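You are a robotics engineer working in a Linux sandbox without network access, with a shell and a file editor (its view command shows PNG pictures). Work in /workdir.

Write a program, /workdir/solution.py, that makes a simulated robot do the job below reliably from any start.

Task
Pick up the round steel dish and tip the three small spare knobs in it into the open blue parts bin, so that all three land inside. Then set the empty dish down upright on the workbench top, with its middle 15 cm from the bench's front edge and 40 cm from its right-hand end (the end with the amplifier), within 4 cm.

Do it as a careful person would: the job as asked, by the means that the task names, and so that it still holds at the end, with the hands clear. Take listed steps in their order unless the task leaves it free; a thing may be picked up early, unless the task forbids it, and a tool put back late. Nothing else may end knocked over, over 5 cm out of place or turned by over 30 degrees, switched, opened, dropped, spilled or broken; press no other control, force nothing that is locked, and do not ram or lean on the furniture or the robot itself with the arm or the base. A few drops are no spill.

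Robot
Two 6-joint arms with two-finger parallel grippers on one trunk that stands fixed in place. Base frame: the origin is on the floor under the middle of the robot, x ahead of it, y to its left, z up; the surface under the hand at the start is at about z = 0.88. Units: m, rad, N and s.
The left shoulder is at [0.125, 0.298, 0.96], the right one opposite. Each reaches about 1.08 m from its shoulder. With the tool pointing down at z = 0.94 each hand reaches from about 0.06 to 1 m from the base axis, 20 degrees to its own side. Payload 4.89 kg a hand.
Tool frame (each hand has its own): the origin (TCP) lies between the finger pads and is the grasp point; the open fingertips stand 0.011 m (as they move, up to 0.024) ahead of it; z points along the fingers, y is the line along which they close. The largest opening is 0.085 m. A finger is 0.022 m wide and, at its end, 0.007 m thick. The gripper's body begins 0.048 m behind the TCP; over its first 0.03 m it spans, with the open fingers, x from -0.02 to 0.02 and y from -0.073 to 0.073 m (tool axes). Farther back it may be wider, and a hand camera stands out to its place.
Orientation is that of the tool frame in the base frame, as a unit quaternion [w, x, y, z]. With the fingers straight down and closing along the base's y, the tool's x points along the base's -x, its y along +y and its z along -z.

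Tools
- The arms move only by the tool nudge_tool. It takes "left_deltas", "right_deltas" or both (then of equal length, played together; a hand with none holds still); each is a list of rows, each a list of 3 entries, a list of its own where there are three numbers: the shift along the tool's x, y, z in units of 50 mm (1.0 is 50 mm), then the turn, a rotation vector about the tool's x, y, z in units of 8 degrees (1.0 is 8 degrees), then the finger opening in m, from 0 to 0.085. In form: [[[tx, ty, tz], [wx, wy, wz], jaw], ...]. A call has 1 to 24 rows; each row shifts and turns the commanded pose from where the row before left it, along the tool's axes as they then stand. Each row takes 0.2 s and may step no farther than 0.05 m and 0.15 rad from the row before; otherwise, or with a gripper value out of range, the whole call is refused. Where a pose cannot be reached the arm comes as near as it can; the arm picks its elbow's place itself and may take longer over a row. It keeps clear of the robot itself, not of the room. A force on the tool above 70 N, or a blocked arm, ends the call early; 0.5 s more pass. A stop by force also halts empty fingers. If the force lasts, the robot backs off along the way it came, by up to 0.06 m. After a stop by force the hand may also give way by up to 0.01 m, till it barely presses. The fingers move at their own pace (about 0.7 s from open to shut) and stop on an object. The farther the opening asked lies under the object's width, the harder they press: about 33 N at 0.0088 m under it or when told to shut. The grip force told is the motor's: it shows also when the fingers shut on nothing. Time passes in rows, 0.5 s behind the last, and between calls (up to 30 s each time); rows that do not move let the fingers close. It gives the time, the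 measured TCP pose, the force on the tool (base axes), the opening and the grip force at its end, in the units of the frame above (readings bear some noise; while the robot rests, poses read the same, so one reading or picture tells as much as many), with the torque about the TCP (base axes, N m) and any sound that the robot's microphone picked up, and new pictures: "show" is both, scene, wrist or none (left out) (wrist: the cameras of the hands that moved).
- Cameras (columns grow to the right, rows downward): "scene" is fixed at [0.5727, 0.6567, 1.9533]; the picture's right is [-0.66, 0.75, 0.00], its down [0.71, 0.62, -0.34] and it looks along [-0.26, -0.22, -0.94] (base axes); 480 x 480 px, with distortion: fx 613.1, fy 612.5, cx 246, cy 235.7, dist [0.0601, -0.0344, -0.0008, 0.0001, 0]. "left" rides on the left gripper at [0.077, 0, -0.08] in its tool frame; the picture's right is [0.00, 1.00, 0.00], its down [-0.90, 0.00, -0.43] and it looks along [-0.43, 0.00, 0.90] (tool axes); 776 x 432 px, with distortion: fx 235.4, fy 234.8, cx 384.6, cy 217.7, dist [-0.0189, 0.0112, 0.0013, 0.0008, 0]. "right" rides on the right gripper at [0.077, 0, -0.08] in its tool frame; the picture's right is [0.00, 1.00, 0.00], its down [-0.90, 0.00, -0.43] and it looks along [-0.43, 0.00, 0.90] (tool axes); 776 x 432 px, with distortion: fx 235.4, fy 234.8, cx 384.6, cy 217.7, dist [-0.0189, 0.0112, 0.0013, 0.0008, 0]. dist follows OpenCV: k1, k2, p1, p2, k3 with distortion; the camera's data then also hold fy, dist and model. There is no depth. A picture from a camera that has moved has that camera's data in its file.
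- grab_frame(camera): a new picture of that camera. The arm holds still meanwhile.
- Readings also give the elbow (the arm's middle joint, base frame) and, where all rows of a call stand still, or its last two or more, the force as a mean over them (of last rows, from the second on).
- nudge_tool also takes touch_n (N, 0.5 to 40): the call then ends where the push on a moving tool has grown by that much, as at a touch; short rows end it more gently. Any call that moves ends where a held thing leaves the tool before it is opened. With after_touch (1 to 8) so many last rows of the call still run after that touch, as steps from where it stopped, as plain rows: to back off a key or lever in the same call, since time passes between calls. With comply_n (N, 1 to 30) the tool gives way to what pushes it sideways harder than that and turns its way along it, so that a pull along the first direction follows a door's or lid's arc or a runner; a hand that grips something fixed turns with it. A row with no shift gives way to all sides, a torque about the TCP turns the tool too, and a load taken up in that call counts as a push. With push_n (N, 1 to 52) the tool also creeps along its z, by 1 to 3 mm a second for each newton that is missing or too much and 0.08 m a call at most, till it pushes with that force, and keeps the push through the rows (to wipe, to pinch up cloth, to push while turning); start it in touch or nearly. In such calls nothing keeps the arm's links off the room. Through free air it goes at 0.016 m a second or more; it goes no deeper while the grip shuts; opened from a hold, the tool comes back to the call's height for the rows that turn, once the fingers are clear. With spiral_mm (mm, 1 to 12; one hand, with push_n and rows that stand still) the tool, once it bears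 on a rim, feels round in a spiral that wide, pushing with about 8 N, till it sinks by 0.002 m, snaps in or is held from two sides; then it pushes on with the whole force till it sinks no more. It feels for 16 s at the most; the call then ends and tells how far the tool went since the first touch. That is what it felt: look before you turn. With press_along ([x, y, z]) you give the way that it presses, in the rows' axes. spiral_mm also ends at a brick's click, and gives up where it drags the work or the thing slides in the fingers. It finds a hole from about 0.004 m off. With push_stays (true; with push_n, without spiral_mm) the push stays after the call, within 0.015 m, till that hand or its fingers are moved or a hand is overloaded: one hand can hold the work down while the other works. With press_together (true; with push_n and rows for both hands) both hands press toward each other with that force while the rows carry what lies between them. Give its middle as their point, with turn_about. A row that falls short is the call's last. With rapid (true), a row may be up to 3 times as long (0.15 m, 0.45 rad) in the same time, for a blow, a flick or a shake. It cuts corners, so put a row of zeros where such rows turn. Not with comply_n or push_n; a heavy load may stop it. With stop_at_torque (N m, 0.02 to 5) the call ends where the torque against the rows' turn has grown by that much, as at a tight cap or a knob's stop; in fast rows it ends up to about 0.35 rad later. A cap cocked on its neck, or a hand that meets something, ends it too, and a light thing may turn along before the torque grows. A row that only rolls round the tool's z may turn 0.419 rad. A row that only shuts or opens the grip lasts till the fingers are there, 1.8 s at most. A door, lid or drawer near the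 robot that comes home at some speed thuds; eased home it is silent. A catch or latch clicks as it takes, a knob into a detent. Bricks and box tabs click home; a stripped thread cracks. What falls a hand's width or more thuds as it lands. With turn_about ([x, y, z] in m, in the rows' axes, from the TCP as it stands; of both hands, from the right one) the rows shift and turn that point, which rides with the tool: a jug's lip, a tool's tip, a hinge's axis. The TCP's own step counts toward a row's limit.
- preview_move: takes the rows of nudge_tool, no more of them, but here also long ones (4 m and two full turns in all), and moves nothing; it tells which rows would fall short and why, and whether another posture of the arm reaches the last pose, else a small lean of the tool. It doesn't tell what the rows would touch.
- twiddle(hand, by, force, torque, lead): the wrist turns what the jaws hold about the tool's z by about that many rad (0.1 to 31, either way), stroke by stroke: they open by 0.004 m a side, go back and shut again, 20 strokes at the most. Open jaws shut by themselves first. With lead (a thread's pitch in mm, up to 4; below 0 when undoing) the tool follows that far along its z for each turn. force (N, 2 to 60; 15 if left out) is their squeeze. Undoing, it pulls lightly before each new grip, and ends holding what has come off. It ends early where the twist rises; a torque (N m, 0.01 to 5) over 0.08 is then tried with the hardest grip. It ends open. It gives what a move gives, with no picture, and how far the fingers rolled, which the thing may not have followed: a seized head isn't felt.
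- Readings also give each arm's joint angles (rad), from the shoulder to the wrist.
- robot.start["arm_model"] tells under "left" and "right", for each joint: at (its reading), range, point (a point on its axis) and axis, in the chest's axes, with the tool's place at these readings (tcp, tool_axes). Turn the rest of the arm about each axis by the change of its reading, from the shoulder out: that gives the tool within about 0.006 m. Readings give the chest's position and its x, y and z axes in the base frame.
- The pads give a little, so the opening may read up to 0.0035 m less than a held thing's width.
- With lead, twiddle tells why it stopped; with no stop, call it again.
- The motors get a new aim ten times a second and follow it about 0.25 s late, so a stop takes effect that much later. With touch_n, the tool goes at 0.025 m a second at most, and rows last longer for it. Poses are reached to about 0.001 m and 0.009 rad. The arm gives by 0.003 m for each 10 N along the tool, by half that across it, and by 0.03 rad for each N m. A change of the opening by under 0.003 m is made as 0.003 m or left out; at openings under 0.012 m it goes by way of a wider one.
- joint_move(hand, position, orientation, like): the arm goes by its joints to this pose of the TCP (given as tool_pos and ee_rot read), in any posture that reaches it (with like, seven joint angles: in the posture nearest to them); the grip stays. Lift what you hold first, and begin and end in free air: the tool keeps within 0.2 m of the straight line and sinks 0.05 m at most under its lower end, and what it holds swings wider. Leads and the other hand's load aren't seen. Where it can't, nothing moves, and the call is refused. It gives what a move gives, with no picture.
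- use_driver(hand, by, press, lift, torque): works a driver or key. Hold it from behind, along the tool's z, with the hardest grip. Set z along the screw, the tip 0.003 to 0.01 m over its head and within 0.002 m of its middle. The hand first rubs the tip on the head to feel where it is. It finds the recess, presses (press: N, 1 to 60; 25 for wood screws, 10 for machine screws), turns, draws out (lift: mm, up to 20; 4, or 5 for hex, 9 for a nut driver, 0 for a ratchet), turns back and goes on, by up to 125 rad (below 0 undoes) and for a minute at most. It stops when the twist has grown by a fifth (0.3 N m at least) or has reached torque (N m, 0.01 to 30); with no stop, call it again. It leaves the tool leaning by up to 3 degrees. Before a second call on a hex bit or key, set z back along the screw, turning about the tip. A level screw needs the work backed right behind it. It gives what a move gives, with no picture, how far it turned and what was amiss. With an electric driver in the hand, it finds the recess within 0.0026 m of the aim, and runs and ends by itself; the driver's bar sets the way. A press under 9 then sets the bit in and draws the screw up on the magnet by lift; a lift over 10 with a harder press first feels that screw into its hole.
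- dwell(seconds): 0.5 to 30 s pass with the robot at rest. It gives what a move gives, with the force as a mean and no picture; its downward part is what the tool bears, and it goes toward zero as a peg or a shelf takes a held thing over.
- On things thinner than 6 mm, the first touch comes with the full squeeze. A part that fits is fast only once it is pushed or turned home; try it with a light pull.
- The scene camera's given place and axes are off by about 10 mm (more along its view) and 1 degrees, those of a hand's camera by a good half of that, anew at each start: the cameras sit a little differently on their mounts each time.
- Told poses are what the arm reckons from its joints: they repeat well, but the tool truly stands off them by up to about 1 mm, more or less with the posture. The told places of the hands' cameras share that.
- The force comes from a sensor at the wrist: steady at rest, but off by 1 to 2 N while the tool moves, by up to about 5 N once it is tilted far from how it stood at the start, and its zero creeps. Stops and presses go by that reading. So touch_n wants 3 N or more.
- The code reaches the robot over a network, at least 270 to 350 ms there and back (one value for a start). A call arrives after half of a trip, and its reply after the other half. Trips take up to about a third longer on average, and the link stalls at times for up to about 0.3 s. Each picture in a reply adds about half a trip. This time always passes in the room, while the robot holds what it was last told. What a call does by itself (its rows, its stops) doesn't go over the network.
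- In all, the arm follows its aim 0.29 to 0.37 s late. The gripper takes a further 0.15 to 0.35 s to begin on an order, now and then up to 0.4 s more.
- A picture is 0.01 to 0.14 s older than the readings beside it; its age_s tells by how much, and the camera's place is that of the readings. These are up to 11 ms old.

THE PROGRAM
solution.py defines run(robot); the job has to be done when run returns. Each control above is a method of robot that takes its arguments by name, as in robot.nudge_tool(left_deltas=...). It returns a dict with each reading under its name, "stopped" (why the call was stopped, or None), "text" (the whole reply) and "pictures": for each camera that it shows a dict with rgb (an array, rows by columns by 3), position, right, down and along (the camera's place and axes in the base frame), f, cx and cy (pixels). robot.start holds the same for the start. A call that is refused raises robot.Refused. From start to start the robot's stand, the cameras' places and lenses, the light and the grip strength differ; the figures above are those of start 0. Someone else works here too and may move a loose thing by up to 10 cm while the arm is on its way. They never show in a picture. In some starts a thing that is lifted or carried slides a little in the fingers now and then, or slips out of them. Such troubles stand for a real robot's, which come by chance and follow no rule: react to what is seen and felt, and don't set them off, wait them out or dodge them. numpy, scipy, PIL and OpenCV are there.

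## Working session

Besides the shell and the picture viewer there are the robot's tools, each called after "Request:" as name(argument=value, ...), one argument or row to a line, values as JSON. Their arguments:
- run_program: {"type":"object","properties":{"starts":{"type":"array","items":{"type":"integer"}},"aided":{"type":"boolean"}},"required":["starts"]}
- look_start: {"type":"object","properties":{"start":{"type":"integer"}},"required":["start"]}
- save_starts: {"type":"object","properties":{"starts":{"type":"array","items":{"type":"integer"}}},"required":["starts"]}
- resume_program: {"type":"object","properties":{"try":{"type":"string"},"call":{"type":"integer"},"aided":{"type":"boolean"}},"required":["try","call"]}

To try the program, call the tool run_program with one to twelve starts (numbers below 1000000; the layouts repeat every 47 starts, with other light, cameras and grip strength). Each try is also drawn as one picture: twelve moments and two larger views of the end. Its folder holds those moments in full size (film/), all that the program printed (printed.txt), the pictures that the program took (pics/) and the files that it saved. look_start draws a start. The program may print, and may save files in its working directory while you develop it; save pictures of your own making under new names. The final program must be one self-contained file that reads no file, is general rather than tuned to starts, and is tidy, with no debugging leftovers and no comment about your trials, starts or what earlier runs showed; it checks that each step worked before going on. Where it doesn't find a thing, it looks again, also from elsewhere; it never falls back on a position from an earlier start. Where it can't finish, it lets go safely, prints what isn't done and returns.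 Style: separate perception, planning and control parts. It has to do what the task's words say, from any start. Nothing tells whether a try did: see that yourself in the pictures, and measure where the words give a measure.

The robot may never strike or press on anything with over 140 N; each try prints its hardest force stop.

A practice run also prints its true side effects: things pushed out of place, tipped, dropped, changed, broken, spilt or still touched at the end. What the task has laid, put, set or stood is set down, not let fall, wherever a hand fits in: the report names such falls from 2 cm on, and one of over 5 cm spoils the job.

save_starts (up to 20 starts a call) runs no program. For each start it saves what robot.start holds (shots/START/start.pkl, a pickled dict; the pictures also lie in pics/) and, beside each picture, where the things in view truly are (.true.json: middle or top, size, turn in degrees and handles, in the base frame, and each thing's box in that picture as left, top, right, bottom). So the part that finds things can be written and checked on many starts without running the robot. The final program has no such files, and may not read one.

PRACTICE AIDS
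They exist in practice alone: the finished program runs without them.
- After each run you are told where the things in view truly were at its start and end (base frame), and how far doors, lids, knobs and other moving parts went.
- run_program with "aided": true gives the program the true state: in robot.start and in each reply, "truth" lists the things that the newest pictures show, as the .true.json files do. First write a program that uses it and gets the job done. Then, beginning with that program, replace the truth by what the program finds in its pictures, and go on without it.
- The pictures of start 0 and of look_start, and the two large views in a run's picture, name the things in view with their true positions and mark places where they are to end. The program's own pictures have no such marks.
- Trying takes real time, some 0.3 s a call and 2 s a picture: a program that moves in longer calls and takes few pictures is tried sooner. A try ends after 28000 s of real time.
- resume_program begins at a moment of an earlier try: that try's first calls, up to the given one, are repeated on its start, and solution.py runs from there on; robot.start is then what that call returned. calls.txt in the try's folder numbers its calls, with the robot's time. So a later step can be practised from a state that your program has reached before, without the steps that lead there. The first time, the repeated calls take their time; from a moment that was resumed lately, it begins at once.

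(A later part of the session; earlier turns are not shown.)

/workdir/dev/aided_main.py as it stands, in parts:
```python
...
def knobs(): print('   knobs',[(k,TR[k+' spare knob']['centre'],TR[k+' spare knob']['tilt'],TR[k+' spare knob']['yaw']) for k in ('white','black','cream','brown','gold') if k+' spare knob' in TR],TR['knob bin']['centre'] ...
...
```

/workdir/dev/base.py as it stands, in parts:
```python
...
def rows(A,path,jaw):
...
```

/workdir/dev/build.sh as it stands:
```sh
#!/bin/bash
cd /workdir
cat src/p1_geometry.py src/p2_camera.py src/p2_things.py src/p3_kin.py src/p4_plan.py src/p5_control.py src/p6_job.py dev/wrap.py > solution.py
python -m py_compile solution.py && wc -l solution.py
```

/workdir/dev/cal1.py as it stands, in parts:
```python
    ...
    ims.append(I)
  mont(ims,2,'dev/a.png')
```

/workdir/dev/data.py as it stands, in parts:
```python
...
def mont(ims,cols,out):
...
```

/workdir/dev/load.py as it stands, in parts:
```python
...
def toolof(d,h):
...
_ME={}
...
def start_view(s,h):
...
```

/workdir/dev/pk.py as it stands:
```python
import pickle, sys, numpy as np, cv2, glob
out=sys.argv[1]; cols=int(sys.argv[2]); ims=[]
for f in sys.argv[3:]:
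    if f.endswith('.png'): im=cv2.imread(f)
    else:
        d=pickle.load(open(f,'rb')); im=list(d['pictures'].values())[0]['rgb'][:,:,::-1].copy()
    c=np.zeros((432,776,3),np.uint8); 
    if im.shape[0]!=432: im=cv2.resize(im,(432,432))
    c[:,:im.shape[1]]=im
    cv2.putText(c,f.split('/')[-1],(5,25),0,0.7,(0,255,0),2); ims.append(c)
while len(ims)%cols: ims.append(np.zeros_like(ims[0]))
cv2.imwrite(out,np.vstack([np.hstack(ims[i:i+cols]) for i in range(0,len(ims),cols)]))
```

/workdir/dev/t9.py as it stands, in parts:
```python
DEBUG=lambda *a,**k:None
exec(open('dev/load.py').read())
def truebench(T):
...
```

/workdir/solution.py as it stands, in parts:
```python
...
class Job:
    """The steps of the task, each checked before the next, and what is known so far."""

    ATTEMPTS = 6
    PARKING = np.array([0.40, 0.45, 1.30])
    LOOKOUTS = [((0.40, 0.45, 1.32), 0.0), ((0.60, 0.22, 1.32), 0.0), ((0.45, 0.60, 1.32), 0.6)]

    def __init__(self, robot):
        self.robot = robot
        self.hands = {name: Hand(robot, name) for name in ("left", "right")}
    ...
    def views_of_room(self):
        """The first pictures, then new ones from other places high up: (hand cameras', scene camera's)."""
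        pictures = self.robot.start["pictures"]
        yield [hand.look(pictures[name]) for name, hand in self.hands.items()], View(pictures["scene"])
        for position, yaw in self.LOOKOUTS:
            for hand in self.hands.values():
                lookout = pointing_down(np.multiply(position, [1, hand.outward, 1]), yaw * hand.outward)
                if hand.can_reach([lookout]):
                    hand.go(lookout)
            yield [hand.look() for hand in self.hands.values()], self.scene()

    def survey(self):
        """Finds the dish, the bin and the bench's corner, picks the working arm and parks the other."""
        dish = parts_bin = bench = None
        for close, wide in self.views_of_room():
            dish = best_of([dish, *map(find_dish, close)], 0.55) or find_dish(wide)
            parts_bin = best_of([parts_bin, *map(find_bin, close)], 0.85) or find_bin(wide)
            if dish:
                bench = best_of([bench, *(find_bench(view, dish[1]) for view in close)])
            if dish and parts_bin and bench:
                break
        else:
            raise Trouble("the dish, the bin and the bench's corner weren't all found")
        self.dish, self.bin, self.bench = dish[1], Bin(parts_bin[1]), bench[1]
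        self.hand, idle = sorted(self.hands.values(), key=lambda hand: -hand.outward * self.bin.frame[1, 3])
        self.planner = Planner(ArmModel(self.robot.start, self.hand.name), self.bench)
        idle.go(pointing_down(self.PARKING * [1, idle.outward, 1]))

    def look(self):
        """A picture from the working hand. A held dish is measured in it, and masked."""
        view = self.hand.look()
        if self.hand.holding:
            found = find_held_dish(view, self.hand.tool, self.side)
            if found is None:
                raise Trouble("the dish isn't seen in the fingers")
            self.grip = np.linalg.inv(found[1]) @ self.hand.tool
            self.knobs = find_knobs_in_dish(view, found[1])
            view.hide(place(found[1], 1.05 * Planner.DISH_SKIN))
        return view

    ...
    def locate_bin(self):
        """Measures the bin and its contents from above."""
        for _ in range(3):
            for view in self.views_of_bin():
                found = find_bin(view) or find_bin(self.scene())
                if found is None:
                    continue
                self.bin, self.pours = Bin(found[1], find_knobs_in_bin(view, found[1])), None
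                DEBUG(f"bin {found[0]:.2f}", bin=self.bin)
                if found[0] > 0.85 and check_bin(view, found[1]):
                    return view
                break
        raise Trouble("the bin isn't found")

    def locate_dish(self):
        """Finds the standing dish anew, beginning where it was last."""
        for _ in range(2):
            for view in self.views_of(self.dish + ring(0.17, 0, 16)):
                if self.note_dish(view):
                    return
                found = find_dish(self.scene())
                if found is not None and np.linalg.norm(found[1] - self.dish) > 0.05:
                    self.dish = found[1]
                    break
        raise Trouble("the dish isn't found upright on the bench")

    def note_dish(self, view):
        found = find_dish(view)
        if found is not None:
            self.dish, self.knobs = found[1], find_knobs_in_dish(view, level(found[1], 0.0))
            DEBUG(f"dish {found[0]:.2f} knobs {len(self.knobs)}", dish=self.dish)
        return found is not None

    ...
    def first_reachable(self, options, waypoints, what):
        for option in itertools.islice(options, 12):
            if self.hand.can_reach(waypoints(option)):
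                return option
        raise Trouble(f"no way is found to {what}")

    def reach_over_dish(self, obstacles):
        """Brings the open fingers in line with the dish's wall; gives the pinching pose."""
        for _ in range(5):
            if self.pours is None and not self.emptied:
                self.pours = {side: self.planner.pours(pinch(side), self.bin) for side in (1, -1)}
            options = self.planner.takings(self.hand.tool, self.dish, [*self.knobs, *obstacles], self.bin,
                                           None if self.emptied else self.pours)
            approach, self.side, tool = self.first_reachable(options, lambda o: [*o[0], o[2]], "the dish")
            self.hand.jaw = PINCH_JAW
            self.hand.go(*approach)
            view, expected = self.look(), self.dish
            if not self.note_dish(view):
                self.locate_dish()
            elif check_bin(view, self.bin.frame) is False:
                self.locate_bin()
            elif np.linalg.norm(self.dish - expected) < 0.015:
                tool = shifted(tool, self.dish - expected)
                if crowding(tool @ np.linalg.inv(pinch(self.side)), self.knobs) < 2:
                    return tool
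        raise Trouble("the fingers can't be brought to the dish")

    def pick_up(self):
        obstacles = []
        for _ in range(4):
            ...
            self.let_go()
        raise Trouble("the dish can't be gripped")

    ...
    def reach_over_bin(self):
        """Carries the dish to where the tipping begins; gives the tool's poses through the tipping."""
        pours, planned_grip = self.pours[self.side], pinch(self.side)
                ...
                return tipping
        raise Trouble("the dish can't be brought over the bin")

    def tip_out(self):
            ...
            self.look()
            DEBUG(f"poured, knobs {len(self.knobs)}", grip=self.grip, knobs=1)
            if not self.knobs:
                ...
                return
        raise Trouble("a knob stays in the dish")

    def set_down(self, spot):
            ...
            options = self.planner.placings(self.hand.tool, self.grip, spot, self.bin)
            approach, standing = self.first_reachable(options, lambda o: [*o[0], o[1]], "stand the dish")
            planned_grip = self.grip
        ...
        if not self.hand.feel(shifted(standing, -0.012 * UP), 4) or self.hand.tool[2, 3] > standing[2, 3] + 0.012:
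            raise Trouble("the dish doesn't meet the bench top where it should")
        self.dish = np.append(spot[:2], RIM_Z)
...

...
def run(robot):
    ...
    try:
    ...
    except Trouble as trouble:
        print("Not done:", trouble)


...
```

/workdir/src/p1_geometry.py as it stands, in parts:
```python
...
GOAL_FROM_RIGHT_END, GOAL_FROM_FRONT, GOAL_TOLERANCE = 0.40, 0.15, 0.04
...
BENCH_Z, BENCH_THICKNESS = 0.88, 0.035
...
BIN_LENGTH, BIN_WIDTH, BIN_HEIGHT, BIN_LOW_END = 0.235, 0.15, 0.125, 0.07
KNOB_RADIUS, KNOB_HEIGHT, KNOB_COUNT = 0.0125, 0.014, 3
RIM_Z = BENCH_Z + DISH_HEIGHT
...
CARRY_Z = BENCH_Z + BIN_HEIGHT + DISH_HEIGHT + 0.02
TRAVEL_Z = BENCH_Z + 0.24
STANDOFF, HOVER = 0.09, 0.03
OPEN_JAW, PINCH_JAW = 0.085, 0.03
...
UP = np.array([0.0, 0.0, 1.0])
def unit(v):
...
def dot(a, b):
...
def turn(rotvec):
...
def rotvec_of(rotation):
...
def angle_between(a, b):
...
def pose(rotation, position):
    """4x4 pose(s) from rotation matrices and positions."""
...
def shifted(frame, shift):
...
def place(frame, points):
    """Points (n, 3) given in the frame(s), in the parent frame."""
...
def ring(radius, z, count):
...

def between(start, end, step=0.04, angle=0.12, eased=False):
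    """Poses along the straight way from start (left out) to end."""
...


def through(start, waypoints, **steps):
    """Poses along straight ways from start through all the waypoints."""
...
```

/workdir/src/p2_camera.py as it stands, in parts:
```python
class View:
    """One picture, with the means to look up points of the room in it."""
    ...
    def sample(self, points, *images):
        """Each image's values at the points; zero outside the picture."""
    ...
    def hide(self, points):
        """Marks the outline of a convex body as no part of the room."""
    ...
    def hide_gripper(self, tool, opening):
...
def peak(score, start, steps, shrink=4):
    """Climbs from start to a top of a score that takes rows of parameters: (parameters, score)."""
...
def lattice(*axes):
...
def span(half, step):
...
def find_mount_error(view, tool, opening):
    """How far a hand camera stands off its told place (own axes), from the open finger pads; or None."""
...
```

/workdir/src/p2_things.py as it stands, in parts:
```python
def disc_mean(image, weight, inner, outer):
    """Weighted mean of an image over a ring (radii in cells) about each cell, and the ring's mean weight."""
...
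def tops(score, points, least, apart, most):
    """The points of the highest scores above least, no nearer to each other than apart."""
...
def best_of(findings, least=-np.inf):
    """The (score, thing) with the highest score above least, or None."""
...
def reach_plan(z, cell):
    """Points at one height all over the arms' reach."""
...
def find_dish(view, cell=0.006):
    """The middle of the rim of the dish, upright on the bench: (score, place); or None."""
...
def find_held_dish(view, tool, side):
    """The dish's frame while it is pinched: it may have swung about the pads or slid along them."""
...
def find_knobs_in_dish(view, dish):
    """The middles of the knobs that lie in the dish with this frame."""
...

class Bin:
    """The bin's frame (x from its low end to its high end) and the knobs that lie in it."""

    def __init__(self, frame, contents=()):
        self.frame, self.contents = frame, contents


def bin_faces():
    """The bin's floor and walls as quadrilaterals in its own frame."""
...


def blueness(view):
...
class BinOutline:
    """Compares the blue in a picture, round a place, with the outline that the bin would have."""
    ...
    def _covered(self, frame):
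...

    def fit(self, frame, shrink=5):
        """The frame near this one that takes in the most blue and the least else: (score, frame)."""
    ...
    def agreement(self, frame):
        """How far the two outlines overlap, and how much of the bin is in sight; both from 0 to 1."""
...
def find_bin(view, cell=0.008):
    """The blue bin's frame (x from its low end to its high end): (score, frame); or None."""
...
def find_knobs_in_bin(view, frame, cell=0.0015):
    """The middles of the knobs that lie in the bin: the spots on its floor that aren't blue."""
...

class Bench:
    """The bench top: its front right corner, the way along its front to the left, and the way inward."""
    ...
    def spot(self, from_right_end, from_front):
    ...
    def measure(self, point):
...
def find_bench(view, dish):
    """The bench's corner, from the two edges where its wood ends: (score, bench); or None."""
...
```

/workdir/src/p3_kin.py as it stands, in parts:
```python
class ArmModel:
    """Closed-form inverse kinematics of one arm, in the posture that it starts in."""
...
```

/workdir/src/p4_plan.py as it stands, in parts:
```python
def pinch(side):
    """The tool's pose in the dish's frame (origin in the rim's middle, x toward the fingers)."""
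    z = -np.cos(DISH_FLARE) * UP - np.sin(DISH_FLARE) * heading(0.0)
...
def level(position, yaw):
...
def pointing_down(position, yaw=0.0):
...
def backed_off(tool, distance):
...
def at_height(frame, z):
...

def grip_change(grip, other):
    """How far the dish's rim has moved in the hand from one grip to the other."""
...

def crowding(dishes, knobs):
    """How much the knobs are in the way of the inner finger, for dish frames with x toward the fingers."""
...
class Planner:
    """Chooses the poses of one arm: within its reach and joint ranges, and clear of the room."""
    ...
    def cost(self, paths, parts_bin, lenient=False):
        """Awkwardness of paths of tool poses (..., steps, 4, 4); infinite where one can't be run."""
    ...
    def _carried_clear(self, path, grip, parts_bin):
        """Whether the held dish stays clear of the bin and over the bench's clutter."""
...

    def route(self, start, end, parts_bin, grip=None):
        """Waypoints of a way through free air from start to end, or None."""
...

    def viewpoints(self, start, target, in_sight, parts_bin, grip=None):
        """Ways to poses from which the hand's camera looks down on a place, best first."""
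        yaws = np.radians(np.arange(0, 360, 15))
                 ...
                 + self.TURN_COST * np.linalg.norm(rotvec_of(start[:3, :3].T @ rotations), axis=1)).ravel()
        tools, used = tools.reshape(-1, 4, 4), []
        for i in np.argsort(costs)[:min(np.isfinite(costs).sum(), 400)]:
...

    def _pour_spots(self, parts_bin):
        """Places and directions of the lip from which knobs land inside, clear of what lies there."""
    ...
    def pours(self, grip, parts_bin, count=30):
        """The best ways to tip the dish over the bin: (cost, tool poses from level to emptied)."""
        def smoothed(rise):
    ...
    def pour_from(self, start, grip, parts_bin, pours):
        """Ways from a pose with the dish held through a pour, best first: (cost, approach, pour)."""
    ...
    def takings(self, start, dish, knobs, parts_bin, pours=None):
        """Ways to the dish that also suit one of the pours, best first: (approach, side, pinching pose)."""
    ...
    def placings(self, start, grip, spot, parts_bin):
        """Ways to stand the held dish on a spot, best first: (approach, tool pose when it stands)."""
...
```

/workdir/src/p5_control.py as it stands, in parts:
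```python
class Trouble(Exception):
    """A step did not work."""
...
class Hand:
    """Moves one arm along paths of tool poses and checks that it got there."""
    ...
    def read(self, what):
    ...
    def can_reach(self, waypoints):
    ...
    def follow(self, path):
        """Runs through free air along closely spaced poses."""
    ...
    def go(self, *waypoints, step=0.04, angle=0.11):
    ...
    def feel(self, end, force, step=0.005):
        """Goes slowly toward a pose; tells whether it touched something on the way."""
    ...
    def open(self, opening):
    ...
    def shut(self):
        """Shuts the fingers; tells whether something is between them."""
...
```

```bash
cd /workdir; cat >> dev/load.py <<'EOF'
def run_view(f,held=False):
    d=pickle.load(open(f,'rb')); h,p=list(d['pictures'].items())[0]; key=(os.path.dirname(f),h)
    if h!='scene' and key not in _ME:
        st=pickle.load(open(os.path.dirname(f)+'/start.pkl','rb')); _ME[key]=find_mount_error(View(st['pictures'][h]),toolof(st,h),0.085)
    v=View(p,_ME[key] if h!='scene' else (0,0,0)); v.rgb=p['rgb']
    if h!='scene':
        d['tool']=toolof(d['reading'],h); d['opening']=min(d['reading'][h+'_opening'],0.085); v.hide_gripper(d['tool'],d['opening'])
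    return v,d
def truebin(T):
    b=T['knob bin']; return level(np.array([*b['centre'][:2],0.88]),np.radians(b['yaw']+90))
DEBUG=lambda *a,**k:None
EOF
ls runs/008_start6; python - <<'EOF'
exec(open('dev/load.py').read())
ims=[]
for f in ['runs/008_start5/08.pkl','runs/008_start5/09.pkl','runs/008_start6/12.pkl','runs/008_start6/13.pkl']:
    v,d=run_view(f); F=truebin(d['TR']); F=find_bin(v)[1]
    P=place(F,lattice(span(.09,.0007),span(.14,.0007),[.014])[:,:,0][...,[1,0,2]])
    im,b=v.sample(P,v.rgb,blueness(v)); ims+=[im,np.clip(b*200+50,0,255).astype(np.uint8)]
    print(np.median(b),place(np.linalg.inv(F),np.array(find_knobs_in_bin(v,F))).round(3).tolist(),place(np.linalg.inv(F),v.position[None]))
mont(ims,4,'dev/a.png')
EOF
```

```text
00.pkl
01.pkl
02.pkl
03.pkl
04.pkl
05.pkl
06.pkl
07.pkl
08.pkl
09.pkl
10.pkl
11.pkl
12.pkl
13.pkl
14.pkl
15.pkl
calls.txt
film
film.png
log.txt
pics
printed.txt
solution.py
start.pkl
0.5022368 [[0.048, 0.012, 0.014], [0.055, -0.006, 0.014], [-0.021, 0.0, 0.014], [-0.077, 0.039, 0.014]] [[ 0.004 -0.002  0.385]]
0.5140772 [[0.046, 0.009, 0.014], [-0.024, -0.002, 0.014], [0.054, -0.009, 0.014], [-0.08, 0.039, 0.014], [-0.105, -0.027, 0.014]] [[-0.004 -0.003  0.386]]
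-0.07713635 [[0.004, 0.037, 0.014], [-0.069, 0.039, 0.014], [-0.05, 0.039, 0.014], [-0.03, 0.039, 0.014], [-0.014, 0.029, 0.014], [-0.012, 0.048, 0.014], [0.018, 0.024, 0.014], [0.018, 0.051, 0.014], [-0.084, 0.027, 0.014], [-0.081, 0.054, 0.014], [-0.042, 0.021, 0.014], [-0.062, 0.021, 0.014]] [[0.018 0.689 0.2  ]]
0.6287739 [[-0.087, 0.045, 0.014], [0.048, 0.0, 0.014], [-0.006, 0.014, 0.014], [-0.033, 0.0, 0.014]] [[0.009 0.003 0.38 ]]
```

View /workdir/dev/a.png

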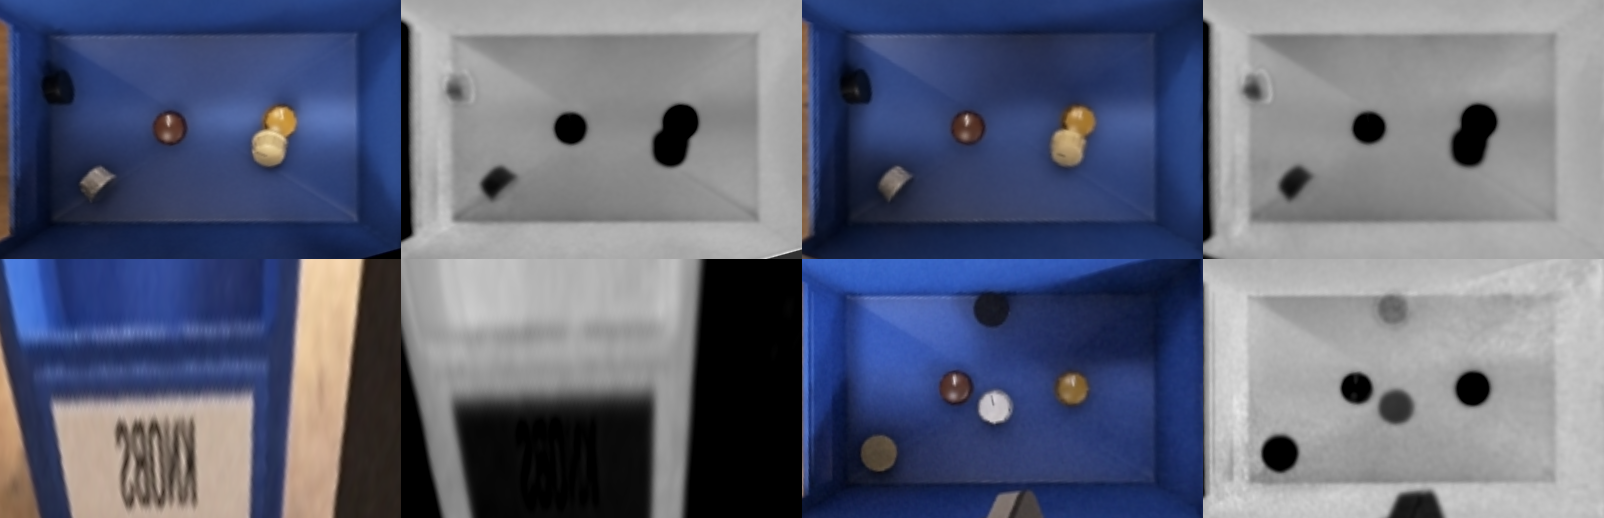

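```bash
cd /workdir; grep -l "left the tool" runs/*/printed.txt runs/*/log.txt 2>/dev/null; grep "^t " runs/007_start4/printed.txt | cut -c1-170 | sed -n 2,12p; for f in runs/006_start*/printed.txt; do echo $f; grep -n -B3 "left the tool" $f | cut -c1-200; done
```

```text
runs/003_start0/printed.txt
runs/007_start4/printed.txt
runs/008_start6/log.txt
t 9.0 left [0.648 0.096 1.005] open 0.03 0.1 dish [0.7, 0.007, 0.901] 0 rel   
t 11.5 left [0.664 0.07  0.92 ] open 0.03 0.0 dish [0.7, 0.007, 0.901] 0 rel   
t 13.3 left [0.664 0.069 0.92 ] open 0.0052 36.8 dish [0.7, 0.007, 0.901] 0 rel   
t 16.4 left [0.664 0.069 1.067] open 0.0052 36.0 dish [0.701, 0.008, 1.047] 0 rel [ -1. -61.  42.]  
t 20.7 left [0.876 0.24  1.065] open 0.0052 36.0 dish [0.913, 0.179, 1.046] 0 rel [ -1. -60.  43.]  
t 24.1 left [0.847 0.225 1.067] open 0.0052 36.3 dish [0.898, 0.171, 1.057] 57 rel [ -0. -61.  43.]  
t 29.8 left [0.8   0.196 1.111] open 0.0052 36.3 dish [0.852, 0.143, 1.115] 103 rel [ -0. -61.  42.]  ['heard: thud']
t 35.3 left [0.877 0.241 1.065] open 0.0052 36.3 dish [0.914, 0.179, 1.045] 0 rel [ -1. -61.  43.]  
t 39.6 left [0.638 0.02  1.068] open 0.0052 36.1 dish [0.675, -0.042, 1.048] 1 rel [ -1. -61.  43.]  
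t 41.3 left [ 0.555 -0.056  1.068] open 0.0 29.2 dish [0.648, -0.075, 0.902] 1 rel [-70.  -3. 178.] stopped in row 5 (left hand): the held thing left the tool; the comman
t 45.8 left [ 0.555 -0.056  1.068] open 0.03 0.0 dish [0.648, -0.075, 0.901] 0 rel   
runs/006_start3/printed.txt
runs/006_start5/printed.txt
runs/006_start8/printed.txt
```

```bash
cd /workdir; grep -n -B4 -A1 "left the tool" runs/003_start0/printed.txt | cut -c1-260 | head -20; cat runs/008_start6/calls.txt | cut -c1-110 | sed -n 8,42p
```

```text
80-right_joint angles: [0.752, 0.236, 0.0, 0.984, 1.22, 1.571, 0.754]
81-right_elbow: [0.1281, -0.3469, 1.3731]
82-chest position: [-0.0001, -0.0, 0.96]
83-chest axes: [[1.0, 0.0, 0.0], [0.0, 1.0, 0.0], [0.0, 0.0, 1.0]]
84:t 31.8 pos [0.368  0.4505 1.0356] err [ 0.0005  0.0003 -0.0148] [-0.5 -0.   0. ] F [0.0, 0.0, -0.6] T [0.01, -0.03, 0.02] open 0.0 23.8 stopped in row 5 (left hand): the held thing left the tool; the commanded pose is now the measured one
85-lift2 [('steel', [0.417, 0.445, 0.901], 0), ('knob ', [0.45, 0.7, 0.942], 0), ('white', [0.457, 0.463, 0.901], 0), ('black', [0.464, 0.438, 0.901], 0), ('cream', [0.436, 0.434, 0.901], 0), ('brown', [0.45, 0.67, 0.891], 0), ('gold ', [0.45, 0.75, 0.891], 0)
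8 20.1 s nudge_tool
9 23.0 s nudge_tool
10 24.7 s nudge_tool
11 26.6 s nudge_tool
12 27.0 s grab_frame
13 27.9 s preview_move
14 32.0 s nudge_tool
15 32.4 s grab_frame
16 33.3 s preview_move
17 36.4 s nudge_tool
18 36.8 s grab_frame
19 39.2 s preview_move
20 41.5 s nudge_tool
21 41.8 s grab_frame
22 45.5 s nudge_tool
23 50.8 s nudge_tool
24 56.8 s nudge_tool
25 57.1 s grab_frame
26 58.1 s preview_move
27 62.0 s nudge_tool
28 64.2 s nudge_tool
29 66.5 s nudge_tool
30 67.9 s nudge_tool
31 68.3 s grab_frame
32 68.9 s preview_move
33 71.6 s nudge_tool
34 71.9 s grab_frame
35 72.7 s preview_move
36 74.9 s nudge_tool
37 75.2 s grab_frame
38 77.4 s nudge_tool
39 80.0 s nudge_tool
40 81.9 s nudge_tool
41 83.7 s nudge_tool
42 84.0 s grab_frame
```

```bash
cd /workdir; python - <<'EOF'
exec(open('dev/load.py').read())
def margin(v,F):
    o=BinOutline(v,F[:3,3]); a,Fa=o.fit(F); b,Fb=o.fit(F@level(np.zeros(3),np.pi)); return '%d(%.2f)'%(a-b,o.agreement(Fa)[1])
for f in ['runs/008_start5/00.pkl','runs/008_start5/08.pkl','runs/008_start6/00.pkl','runs/008_start6/13.pkl','runs/008_start6/14.pkl','runs/008_start7/00.pkl','runs/008_start7/07.pkl']:
    v,d=run_view(f); print(f[5:],margin(v,truebin(d['TR'])),place(np.linalg.inv(truebin(d['TR'])),v.position[None]))
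for s in range(30):
    print(s,[margin(v,truebin(T)) for v,T in (start_view(s,h) for h in ('left','right','scene'))],end=' ')
EOF
python dev/pk.py dev/a.png 2 runs/008_start6/0{0,3,4,5}.pkl
```

```text
008_start5/00.pkl 93(0.99) [[ 0.006 -0.006  0.385]]
008_start5/08.pkl 65(0.97) [[ 0.004 -0.002  0.385]]
008_start6/00.pkl 156(0.94) [[0.009 0.006 0.379]]
008_start6/13.pkl 137(0.95) [[0.013 0.007 0.38 ]]
008_start6/14.pkl 645(0.98) [[-0.047  0.009  0.307]]
008_start7/00.pkl 184(0.95) [[ 0.012 -0.017  0.373]]
008_start7/07.pkl 374(0.99) [[0.009 0.001 0.302]]
0 ['606(1.00)', '166(0.52)', '21(0.95)'] 1 ['24(0.36)', '157(0.08)', '985(1.00)'] 2 ['1031(0.97)', '34(0.06)', '227(0.99)'] 3 ['1163(1.00)', '174(0.24)', '267(1.00)'] 4 ['1251(1.00)', '48(0.35)', '75(1.00)'] 5 ['503(0.91)', '172(0.61)', '59(0.93)'] 6 ['12(0.63)', '395(0.51)', '229(1.00)'] 7 ['1253(1.00)', '3(0.09)', '228(1.00)'] 8 ['730(1.00)', '317(0.18)', '228(1.00)'] 9 ['23(0.31)', '0(0.08)', '113(0.97)'] 10 ['632(0.97)', '229(0.30)', '191(1.00)'] 11 ['565(0.86)', '1044(0.76)', '188(1.00)'] 12 ['1001(0.95)', '0(0.02)', '161(0.95)'] 13 ['545(1.00)', '155(0.53)', '117(0.94)'] 14 ['961(0.92)', '0(0.01)', '154(1.00)'] 15 ['785(0.93)', '172(0.43)', '188(1.00)'] 16 ['1346(1.00)', '0(0.00)', '21(1.00)'] 17 ['0(0.03)', '27(0.19)', '186(1.00)'] 18 ['1003(1.00)', '149(0.36)', '156(1.00)'] 19 ['1075(1.00)', '126(0.32)', '207(1.00)'] 20 ['692(0.97)', '390(0.77)', '34(0.96)'] 21 ['-43(0.13)', '0(0.00)', '220(1.00)'] 22 ['5(0.66)', '79(0.13)', '362(1.00)'] 23 ['947(0.99)', '241(0.31)', '137(1.00)'] 24 ['1030(1.00)', '53(0.15)', '232(1.00)'] 25 ['10(0.51)', '0(0.03)', '728(1.00)'] 26 ['632(0.95)', '148(0.49)', '257(1.00)'] 27 ['105(0.77)', '22(0.19)', '720(1.00)'] 28 ['932(0.95)', '2(0.05)', '47(1.00)'] 29 ['750(1.00)', '255(0.22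)', '189(1.00)'] 
```

View /workdir/dev/a.png

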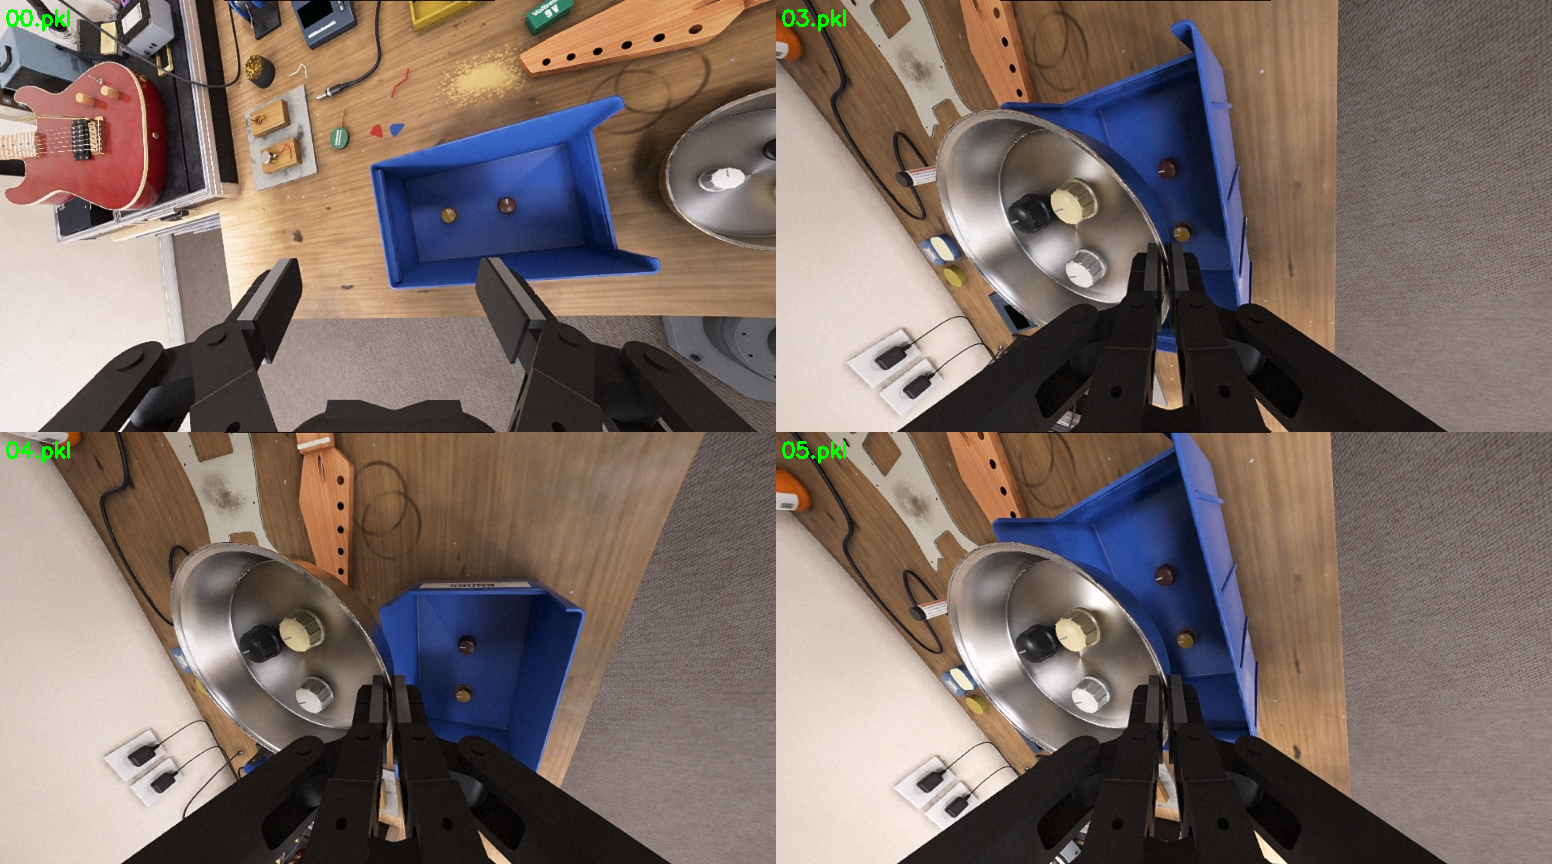

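```bash
cd /workdir; python - <<'EOF'
s=open('src/p2_things.py').read()
a=s.index("class Bin:"); b=s.index("def bin_faces")
s=s[:a]+'''class Bin:
    """The bin's frame (x from its low end to its high end), the evidence for that direction, its knobs."""

    def __init__(self, frame, lead):
        self.frame, self.lead, self.contents = frame, lead, []


'''+s[b:]
a=s.index("    def fit(self, frame, shrink=5):"); b=s.index("class Bench:")
s=s[:a]+'''    def score(self, frames):
        """How much blue, less how much else, the bin would cover at each frame."""
        return np.array([np.vdot(self._covered(frame), self.evidence) for frame in frames])

    def fit(self, frame, shrink=5):
        """The best frame near this one: (score, frame)."""
        def frames(rows):
            return level(np.insert(rows[:, :2], 2, BENCH_Z, 1), rows[:, 2])

        start = [*frame[:2, 3], np.arctan2(frame[1, 0], frame[0, 0])]
        best, score = peak(lambda rows: self.score(frames(rows)), start, [0.016, 0.016, 0.16], shrink)
        return score, frames(best[None])[0]

    def agreement(self, frame):
        """How far the two outlines overlap, and how much of the bin is in sight; both from 0 to 1."""
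        covered, blue = self._covered(frame) > 0, self.evidence > 0
        near, seen = ndimage.binary_dilation(covered, iterations=10), self.evidence != 0
        return ((blue & covered).sum() / max(((blue & near) | (covered & seen)).sum(), 1),
                (covered & seen).sum() / max(covered.sum(), 1))


def find_bin(view, known=None, cell=0.008):
    """The blue bin: (score, bin); or None. What is known of it helps to tell its ends apart."""
    points = reach_plan(BinOutline.PLANE, cell)
    blue, = view.sample(points, (blueness(view) > 0.3) * view.clear)
    share, _ = disc_mean(blue, np.ones_like(blue), 0, 0.13 / cell)
    for middle in tops(share, points, 0.2, 0.3, 1):
        outline = BinOutline(view, middle)
        _, rough = best_of(outline.fit(level(middle, yaw), shrink=2) for yaw in np.radians(np.arange(0, 360, 45)))
        (score, frame), (other_score, other) = (outline.fit(rough @ level(np.zeros(3), yaw)) for yaw in (0.0, np.pi))
        lead = (score - other_score) * outline.agreement(frame)[1] ** 4
        if known is not None:
            lead += known.lead * dot(known.frame[:3, 0], frame[:3, 0])
        found = Bin(frame if lead > 0 else other, abs(lead))
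        overlap, in_sight = outline.agreement(found.frame)
        return best_of([(overlap - 0.2 * (1 - in_sight), found)], 0.78)


def check_bin(view, frame):
    """Whether the bin still stands at this frame; None where the picture can't tell."""
    outline = BinOutline(view, frame[:3, 3])
    overlap, in_sight = outline.agreement(frame)
    if in_sight < 0.12:
        return None
    score, fitted = outline.fit(frame, shrink=4)
    corners = BinOutline.FACES.reshape(-1, 3)
    shift = np.linalg.norm(place(fitted, corners) - place(frame, corners), axis=-1).max()
    firm = score - outline.score(fitted @ level(ring(0.02, 0, 8), 0.0)).max()
    DEBUG(f"check_bin overlap {overlap:.2f} {outline.agreement(fitted)[0]:.2f} sight {in_sight:.2f} shift {shift:.3f} firm {firm:.0f}")
    if overlap < 0.75 or (shift > 0.012 and outline.agreement(fitted)[0] > overlap + 0.03):
        return False
    return True if shift <= 0.012 and firm > 40 else None


def find_knobs_in_bin(view, frame, cell=0.0015):
    """The middles of the knobs that lie in the bin: the spots on its floor that lack its blue."""
    spots = lattice(span(BIN_LENGTH / 2 - 0.006, cell), span(BIN_WIDTH / 2 - 0.005, cell), [KNOB_HEIGHT])[:, :, 0]
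    points = place(frame, spots)
    colour, clear = view.sample(points, np.exp(view.colour), view.clear)
    blue = colour[..., 2] - colour[..., :2].max(axis=-1)
    around = np.minimum(ndimage.grey_closing(blue, round(0.05 / cell)), np.median(blue))
    depth = ndimage.distance_transform_edt(np.pad((blue < 0.45 * around) & (clear > 0.5), 1))[1:-1, 1:-1] * cell
    return tops(depth, points, 0.004, 0.019, 12)


'''+s[b:]
open('src/p2_things.py','w').write(s)

s=open('src/p4_plan.py').read()
a=s.index("    def route("); b=s.index("    def viewpoints(")
s=s[:a]+'''    def can_run(self, path, parts_bin, grip=None):
        return (np.isfinite(self.cost(path, parts_bin, lenient=True))
                and (grip is None or self._carried_clear(path, grip, parts_bin)))

    def route(self, start, end, parts_bin, grip=None):
        """Waypoints of a way through free air from start to end, as low as may be; or None."""
        high = max(start[2, 3], end[2, 3], TRAVEL_Z if grip is None else CARRY_Z)
        top_start, top_end = at_height(start, high), at_height(end, high)
        ways = []
        if grip is not None and start[2, 3] > end[2, 3] + 0.05:
            ways += [[part_way(top_start, top_end, share), part_way(at_height(start, end[2, 3]), end, share + 0.15), end]
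                     for share in (0.0, 0.15, 0.3, 0.45, 0.6)]
        spans = [(start, end), (top_start, end), (top_start, top_end)]
        ways += [[first, last, end] for first, last in spans]
        for first, last in spans:
            halfway = part_way(first, last, 0.5)
            ways.append([first, pose(turn(np.pi * UP) @ halfway[:3, :3], halfway[:3, 3]), last, end])
        for way in ways:
            if self.can_run(through(start, way, step=0.02, angle=0.15), parts_bin, grip):
                return [b for a, b in zip([start, *way], way) if not np.allclose(a, b)] or [end]
        return None

'''+s[b:]
s=s.replace('''        """Ways to poses from which the hand's camera looks down on a place, best first."""''','''        """Poses from which the hand's camera looks down on a place, best first, no two from one spot."""''')
a=s.index("        tools, used = tools.reshape"); b=s.index("    def _pour_spots")
s=s[:a]+'''        used = []
        for i in np.argsort(costs)[:min(np.isfinite(costs).sum(), 400)]:
            eye, rotation = np.unravel_index(i, tools.shape[:2])
            if (all(np.linalg.norm(eyes[eye] - other) > 0.08 for other in used)
                    and self.route(start, tools[eye, rotation], parts_bin, grip) is not None):
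                used.append(eyes[eye])
                yield tools[eye, rotation]

'''+s[b:]
a=s.index("def grip_change("); b=s.index("def crowding(")
s=s[:a]+s[b:]
open('src/p4_plan.py','w').write(s)

s=open('src/p1_geometry.py').read()
a=s.index("def between("); b=s.index("def through(")
s=s[:a]+'''def part_way(start, end, share):
    """The pose(s) at a share of the straight way from start to end."""
    spin = rotvec_of(start[:3, :3].T @ end[:3, :3])
    return pose(start[:3, :3] @ turn(np.multiply.outer(share, spin)),
                start[:3, 3] + np.multiply.outer(share, end[:3, 3] - start[:3, 3]))


def between(start, end, step=0.04, angle=0.12, eased=False):
    """Poses along the straight way from start (left out) to end."""
    length = max(np.linalg.norm(end[:3, 3] - start[:3, 3]) / step, angle_between(start, end) / angle)
    count = max(1, int(np.ceil(length * (1.5 if eased else 1.0))))
    share = np.arange(1, count + 1) / count
    return part_way(start, end, share * share * (3 - 2 * share) if eased else share)


'''+s[b:]
open('src/p1_geometry.py','w').write(s)
EOF
cat > src/p6_job.py <<'EOF'


class Job:
    """The steps of the task, each checked before the next, and what is known so far."""

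    ATTEMPTS = 8
    PARKING = np.array([0.40, 0.45, 1.30])
    LOOKOUTS = [((0.40, 0.45, 1.32), 0.0), ((0.60, 0.22, 1.32), 0.0), ((0.45, 0.60, 1.32), 0.6)]

    def __init__(self, robot):
        self.robot = robot
        self.hands = {name: Hand(robot, name) for name in ("left", "right")}
        self.hand = self.planner = self.bench = self.bin = self.pours = None
        self.dish, self.dish_seen, self.knobs = None, False, []
        self.side = self.grip = self.knobs_wanted = None
        self.emptied = self.placed = self.counted = False

    # Looking

    def scene(self):
        return View(self.robot.grab_frame(camera="scene")["pictures"]["scene"])

    def views_of_room(self):
        """The first pictures, then new ones from other places high up: (hand cameras', scene camera's)."""
        pictures = self.robot.start["pictures"]
        yield [hand.look(pictures[name]) for name, hand in self.hands.items()], View(pictures["scene"])
        for position, yaw in self.LOOKOUTS:
            for hand in self.hands.values():
                lookout = pointing_down(np.multiply(position, [1, hand.outward, 1]), yaw * hand.outward)
                if hand.can_reach([lookout]):
                    hand.go(lookout)
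            yield [hand.look() for hand in self.hands.values()], self.scene()

    def survey(self):
        """Finds the dish, the bin and the bench's corner, picks the working arm and parks the other."""
        dish = parts_bin = bench = None
        for close, wide in self.views_of_room():
            dish = best_of([dish, *map(find_dish, close)], 0.55) or find_dish(wide)
            parts_bin = best_of([parts_bin, *map(find_bin, close)], 0.9) or find_bin(wide)
            if dish:
                bench = best_of([bench, *(find_bench(view, dish[1]) for view in close)])
            if dish and parts_bin and bench:
                break
        else:
            raise Trouble("the dish, the bin and the bench's corner aren't all found")
        self.dish, self.dish_seen, self.bin, self.bench = dish[1], True, parts_bin[1], bench[1]
        self.hand, idle = sorted(self.hands.values(), key=lambda hand: -hand.outward * self.bin.frame[1, 3])
        self.planner = Planner(ArmModel(self.robot.start, self.hand.name), self.bench)
        idle.go(pointing_down(self.PARKING * [1, idle.outward, 1]))

    def look(self):
        """A picture from the working hand. A held dish is measured in it, and masked."""
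        view = self.hand.look()
        if self.hand.holding:
            found = find_held_dish(view, self.hand.tool, self.side)
            if found is None:
                raise Trouble("the dish isn't seen in the fingers")
            self.grip = np.linalg.inv(found[1]) @ self.hand.tool
            self.knobs = find_knobs_in_dish(view, found[1])
            view.hide(place(found[1], 1.05 * Planner.DISH_SKIN))
        return view

    def views_of(self, points):
        """Pictures of a place from above, each from another spot."""
        grip = self.grip if self.hand.holding else None
        tools = self.planner.viewpoints(self.hand.tool, points.mean(axis=0),
                                        lambda poses: self.hand.in_sight(points, poses), self.bin, grip)
        for tool in itertools.islice(tools, 3):
            way = self.planner.route(self.hand.tool, tool, self.bin, grip)
            if way is not None and self.hand.can_reach(way):
                self.hand.go(*way)
                yield self.look()

    def locate_bin(self):
        """Measures the bin and its contents from above."""
        for _ in range(3):
            for view in self.views_of(place(self.bin.frame, 1.1 * BinOutline.FACES.reshape(-1, 3))):
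                found = find_bin(view, self.bin)
                rough = found or find_bin(self.scene(), self.bin)
                if rough is not None:
                    moved = np.linalg.norm(rough[1].frame[:3, 3] - self.bin.frame[:3, 3])
                    self.bin, self.pours = rough[1], None
                    if found and check_bin(view, self.bin.frame):
                        self.bin.contents = find_knobs_in_bin(view, self.bin.frame)
                        DEBUG(f"bin {found[0]:.2f} lead {self.bin.lead:.0f}", bin=self.bin)
                        return
                    if moved > 0.04:
                        break
        raise Trouble("the bin isn't found")

    def locate_dish(self):
        """Finds the standing dish anew, beginning where it was last."""
        for _ in range(2):
            for view in self.views_of(self.dish + ring(0.15, 0, 16)):
                if self.note_dish(view):
                    return
                found = find_dish(self.scene())
                if found is not None and np.linalg.norm(found[1] - self.dish) > 0.05:
                    self.dish = found[1]
                    break
        raise Trouble("the dish isn't found upright on the bench")

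    def note_dish(self, view):
        found = find_dish(view)
        self.dish_seen = found is not None
        if self.dish_seen:
            self.dish, self.knobs = found[1], find_knobs_in_dish(view, level(found[1], 0.0))
            DEBUG(f"dish {found[0]:.2f} knobs {len(self.knobs)}", dish=self.dish)
        return self.dish_seen

    # Handling

    def first_reachable(self, options, waypoints, what):
        for option in itertools.islice(options, 12):
            if self.hand.can_reach(waypoints(option)):
                return option
        raise Trouble(f"no way is found to {what}")

    def reach_over_dish(self, obstacles):
        """Brings the open fingers in line with the dish's wall; gives the pinching pose."""
        for _ in range(6):
            if not self.dish_seen:
                self.locate_dish()
            if self.pours is None and not self.emptied:
                self.pours = {side: self.planner.pours(pinch(side), self.bin) for side in (1, -1)}
            options = self.planner.takings(self.hand.tool, self.dish, [*self.knobs, *obstacles], self.bin,
                                           None if self.emptied else self.pours)
            approach, self.side, tool = self.first_reachable(options, lambda o: [*o[0], o[2]], "the dish")
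            self.hand.jaw = PINCH_JAW
            self.hand.go(*approach)
            view, expected = self.look(), self.dish
            if check_bin(view, self.bin.frame) is False:
                self.note_dish(view)
                self.locate_bin()
            elif self.note_dish(view) and np.linalg.norm(self.dish - expected) < 0.015:
                tool = shifted(tool, self.dish - expected)
                if crowding(tool @ np.linalg.inv(pinch(self.side)), self.knobs) < 2:
                    return tool
        raise Trouble("the fingers can't be brought to the dish")

    def pick_up(self):
        obstacles = []
        for _ in range(4):
            tool = self.reach_over_dish(obstacles)
            self.hand.go(backed_off(tool, 0.04), step=0.025)
            if self.hand.feel(tool, 5):
                obstacles.append(tool[:3, 3] + 0.015 * unit(self.dish - tool[:3, 3]))
            elif self.hand.shut():
                self.grip, self.placed = pinch(self.side), False
                self.hand.go(shifted(tool, HOVER * UP), step=0.01)
                self.look()
                DEBUG("held", grip=self.grip)
                return
            self.let_go()
        raise Trouble("the dish can't be gripped")

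    def let_go(self):
        self.hand.open(PINCH_JAW)
        self.hand.go(backed_off(self.hand.tool, STANDOFF), step=0.03)

    def reach_over_bin(self):
        """Carries the dish to where the tipping begins; gives the tool's poses through the tipping."""
        for _ in range(4):
            grip = self.grip
            options = self.planner.pour_from(self.hand.tool, grip, self.bin, self.planner.pours(grip, self.bin))
            _, approach, tipping = self.first_reachable(options, lambda o: [*o[1], *o[2]], "tip the dish")
            self.hand.go(*approach, step=0.035)
            view = self.look()
            tipping = tipping @ np.linalg.inv(grip) @ self.grip
            DEBUG("stage", grip=self.grip, pour=(tipping, self.grip, self.bin))
            if not check_bin(view, self.bin.frame):
                self.locate_bin()
            elif self.planner.can_run(tipping, self.bin) and self.hand.can_reach(tipping):
                return tipping
        raise Trouble("the dish can't be brought over the bin")

    def tip_out(self):
        for _ in range(3):
            tipping = self.reach_over_bin()
            brink = np.searchsorted(Planner.TILTS, np.radians(60))
            self.hand.follow(through(self.hand.tool, tipping[:brink], step=0.02, angle=0.11))
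            self.hand.follow(through(self.hand.tool, tipping[brink:], step=0.01, angle=0.04))
            self.hand.follow(through(self.hand.tool, tipping[-2::-1], step=0.025, angle=0.11))
            self.look()
            DEBUG(f"poured, knobs {len(self.knobs)}", grip=self.grip, knobs=1)
            if not self.knobs:
                self.emptied = True
                return
        raise Trouble("a knob stays in the dish")

    def set_down(self, spot):
        """Stands the held dish on a spot, lowering it by feel, lets go and looks where it stands."""
        grip = self.grip
        options = self.planner.placings(self.hand.tool, grip, spot, self.bin)
        approach, standing = self.first_reachable(options, lambda o: [*o[0], o[1]], "stand the dish")
        self.hand.go(*approach, step=0.035)
        self.look()
        DEBUG("hover", grip=self.grip)
        standing = standing @ np.linalg.inv(grip) @ self.grip
        self.hand.go(shifted(standing, 0.02 * UP))
        if not self.hand.feel(shifted(standing, -0.012 * UP), 4):
            raise Trouble("the dish doesn't meet the bench top")
        self.dish, self.dish_seen = np.append(spot[:2], RIM_Z), False
        self.let_go()
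        if not self.note_dish(self.look()):
            self.locate_dish()

    def dish_at_goal(self):
        miss = np.subtract(self.bench.measure(self.dish), (GOAL_FROM_RIGHT_END, GOAL_FROM_FRONT))
        return np.linalg.norm(miss) < GOAL_TOLERANCE / 3

    def count_knobs(self):
        self.hand.jaw = OPEN_JAW
        for view in self.views_of(place(self.bin.frame, 1.1 * BinOutline.FACES.reshape(-1, 3))):
            found = find_bin(view, self.bin)
            DEBUG(f"count {found and len(find_knobs_in_bin(view, found[1].frame))} of {self.knobs_wanted}", knobs=1)
            if found is not None and len(find_knobs_in_bin(view, found[1].frame)) >= self.knobs_wanted:
                self.counted = True
                return

    def back_out(self, trouble):
        """Gets clear after a step that didn't work, so that it can be tried anew."""
        print(f"Trying again: {trouble}.")
        if isinstance(trouble, Dropped):
            self.dish = np.append((self.hand.tool @ np.linalg.inv(self.grip))[:2, 3], RIM_Z)
            self.dish_seen = False
            self.hand.open(OPEN_JAW)
        higher = shifted(self.hand.tool, 0.04 * UP)
        if self.hand.can_reach([higher]):
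            self.hand.go(higher)
        self.look()

    def carry_out(self):
        self.survey()
        self.locate_bin()
        self.knobs_wanted = len(self.bin.contents) + KNOB_COUNT
        trouble = None
        for _ in range(self.ATTEMPTS):
            try:
                if trouble is not None:
                    self.back_out(trouble)
                    trouble = None
                if not self.hand.holding:
                    self.pick_up()
                if not self.emptied:
                    self.tip_out()
                self.set_down(self.bench.spot(GOAL_FROM_RIGHT_END, GOAL_FROM_FRONT))
            except Trouble as caught:
                trouble = caught
            else:
                self.placed = self.dish_at_goal()
                if self.placed:
                    return self.count_knobs()
        raise trouble or Trouble("the dish doesn't come to stand at its place")


def run(robot):
    job = Job(robot)
    try:
        job.carry_out()
        print("Done.", job.counted)
    except Trouble as trouble:
        print("Not done:", trouble)
EOF
dev/build.sh; python - <<'EOF'
exec(open('dev/load.py').read())
for f in ['runs/008_start5/00.pkl','runs/008_start5/08.pkl','runs/008_start5/09.pkl','runs/008_start6/00.pkl','runs/008_start6/13.pkl','runs/008_start6/14.pkl','runs/008_start6/15.pkl','runs/008_start7/00.pkl','runs/008_start7/07.pkl']:
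    v,d=run_view(f); print(len(find_knobs_in_bin(v,find_bin(v)[1].frame)),end=' ')
EOF
```

```text
1183 solution.py
2 5 5 2 5 5 5 2 5 
```

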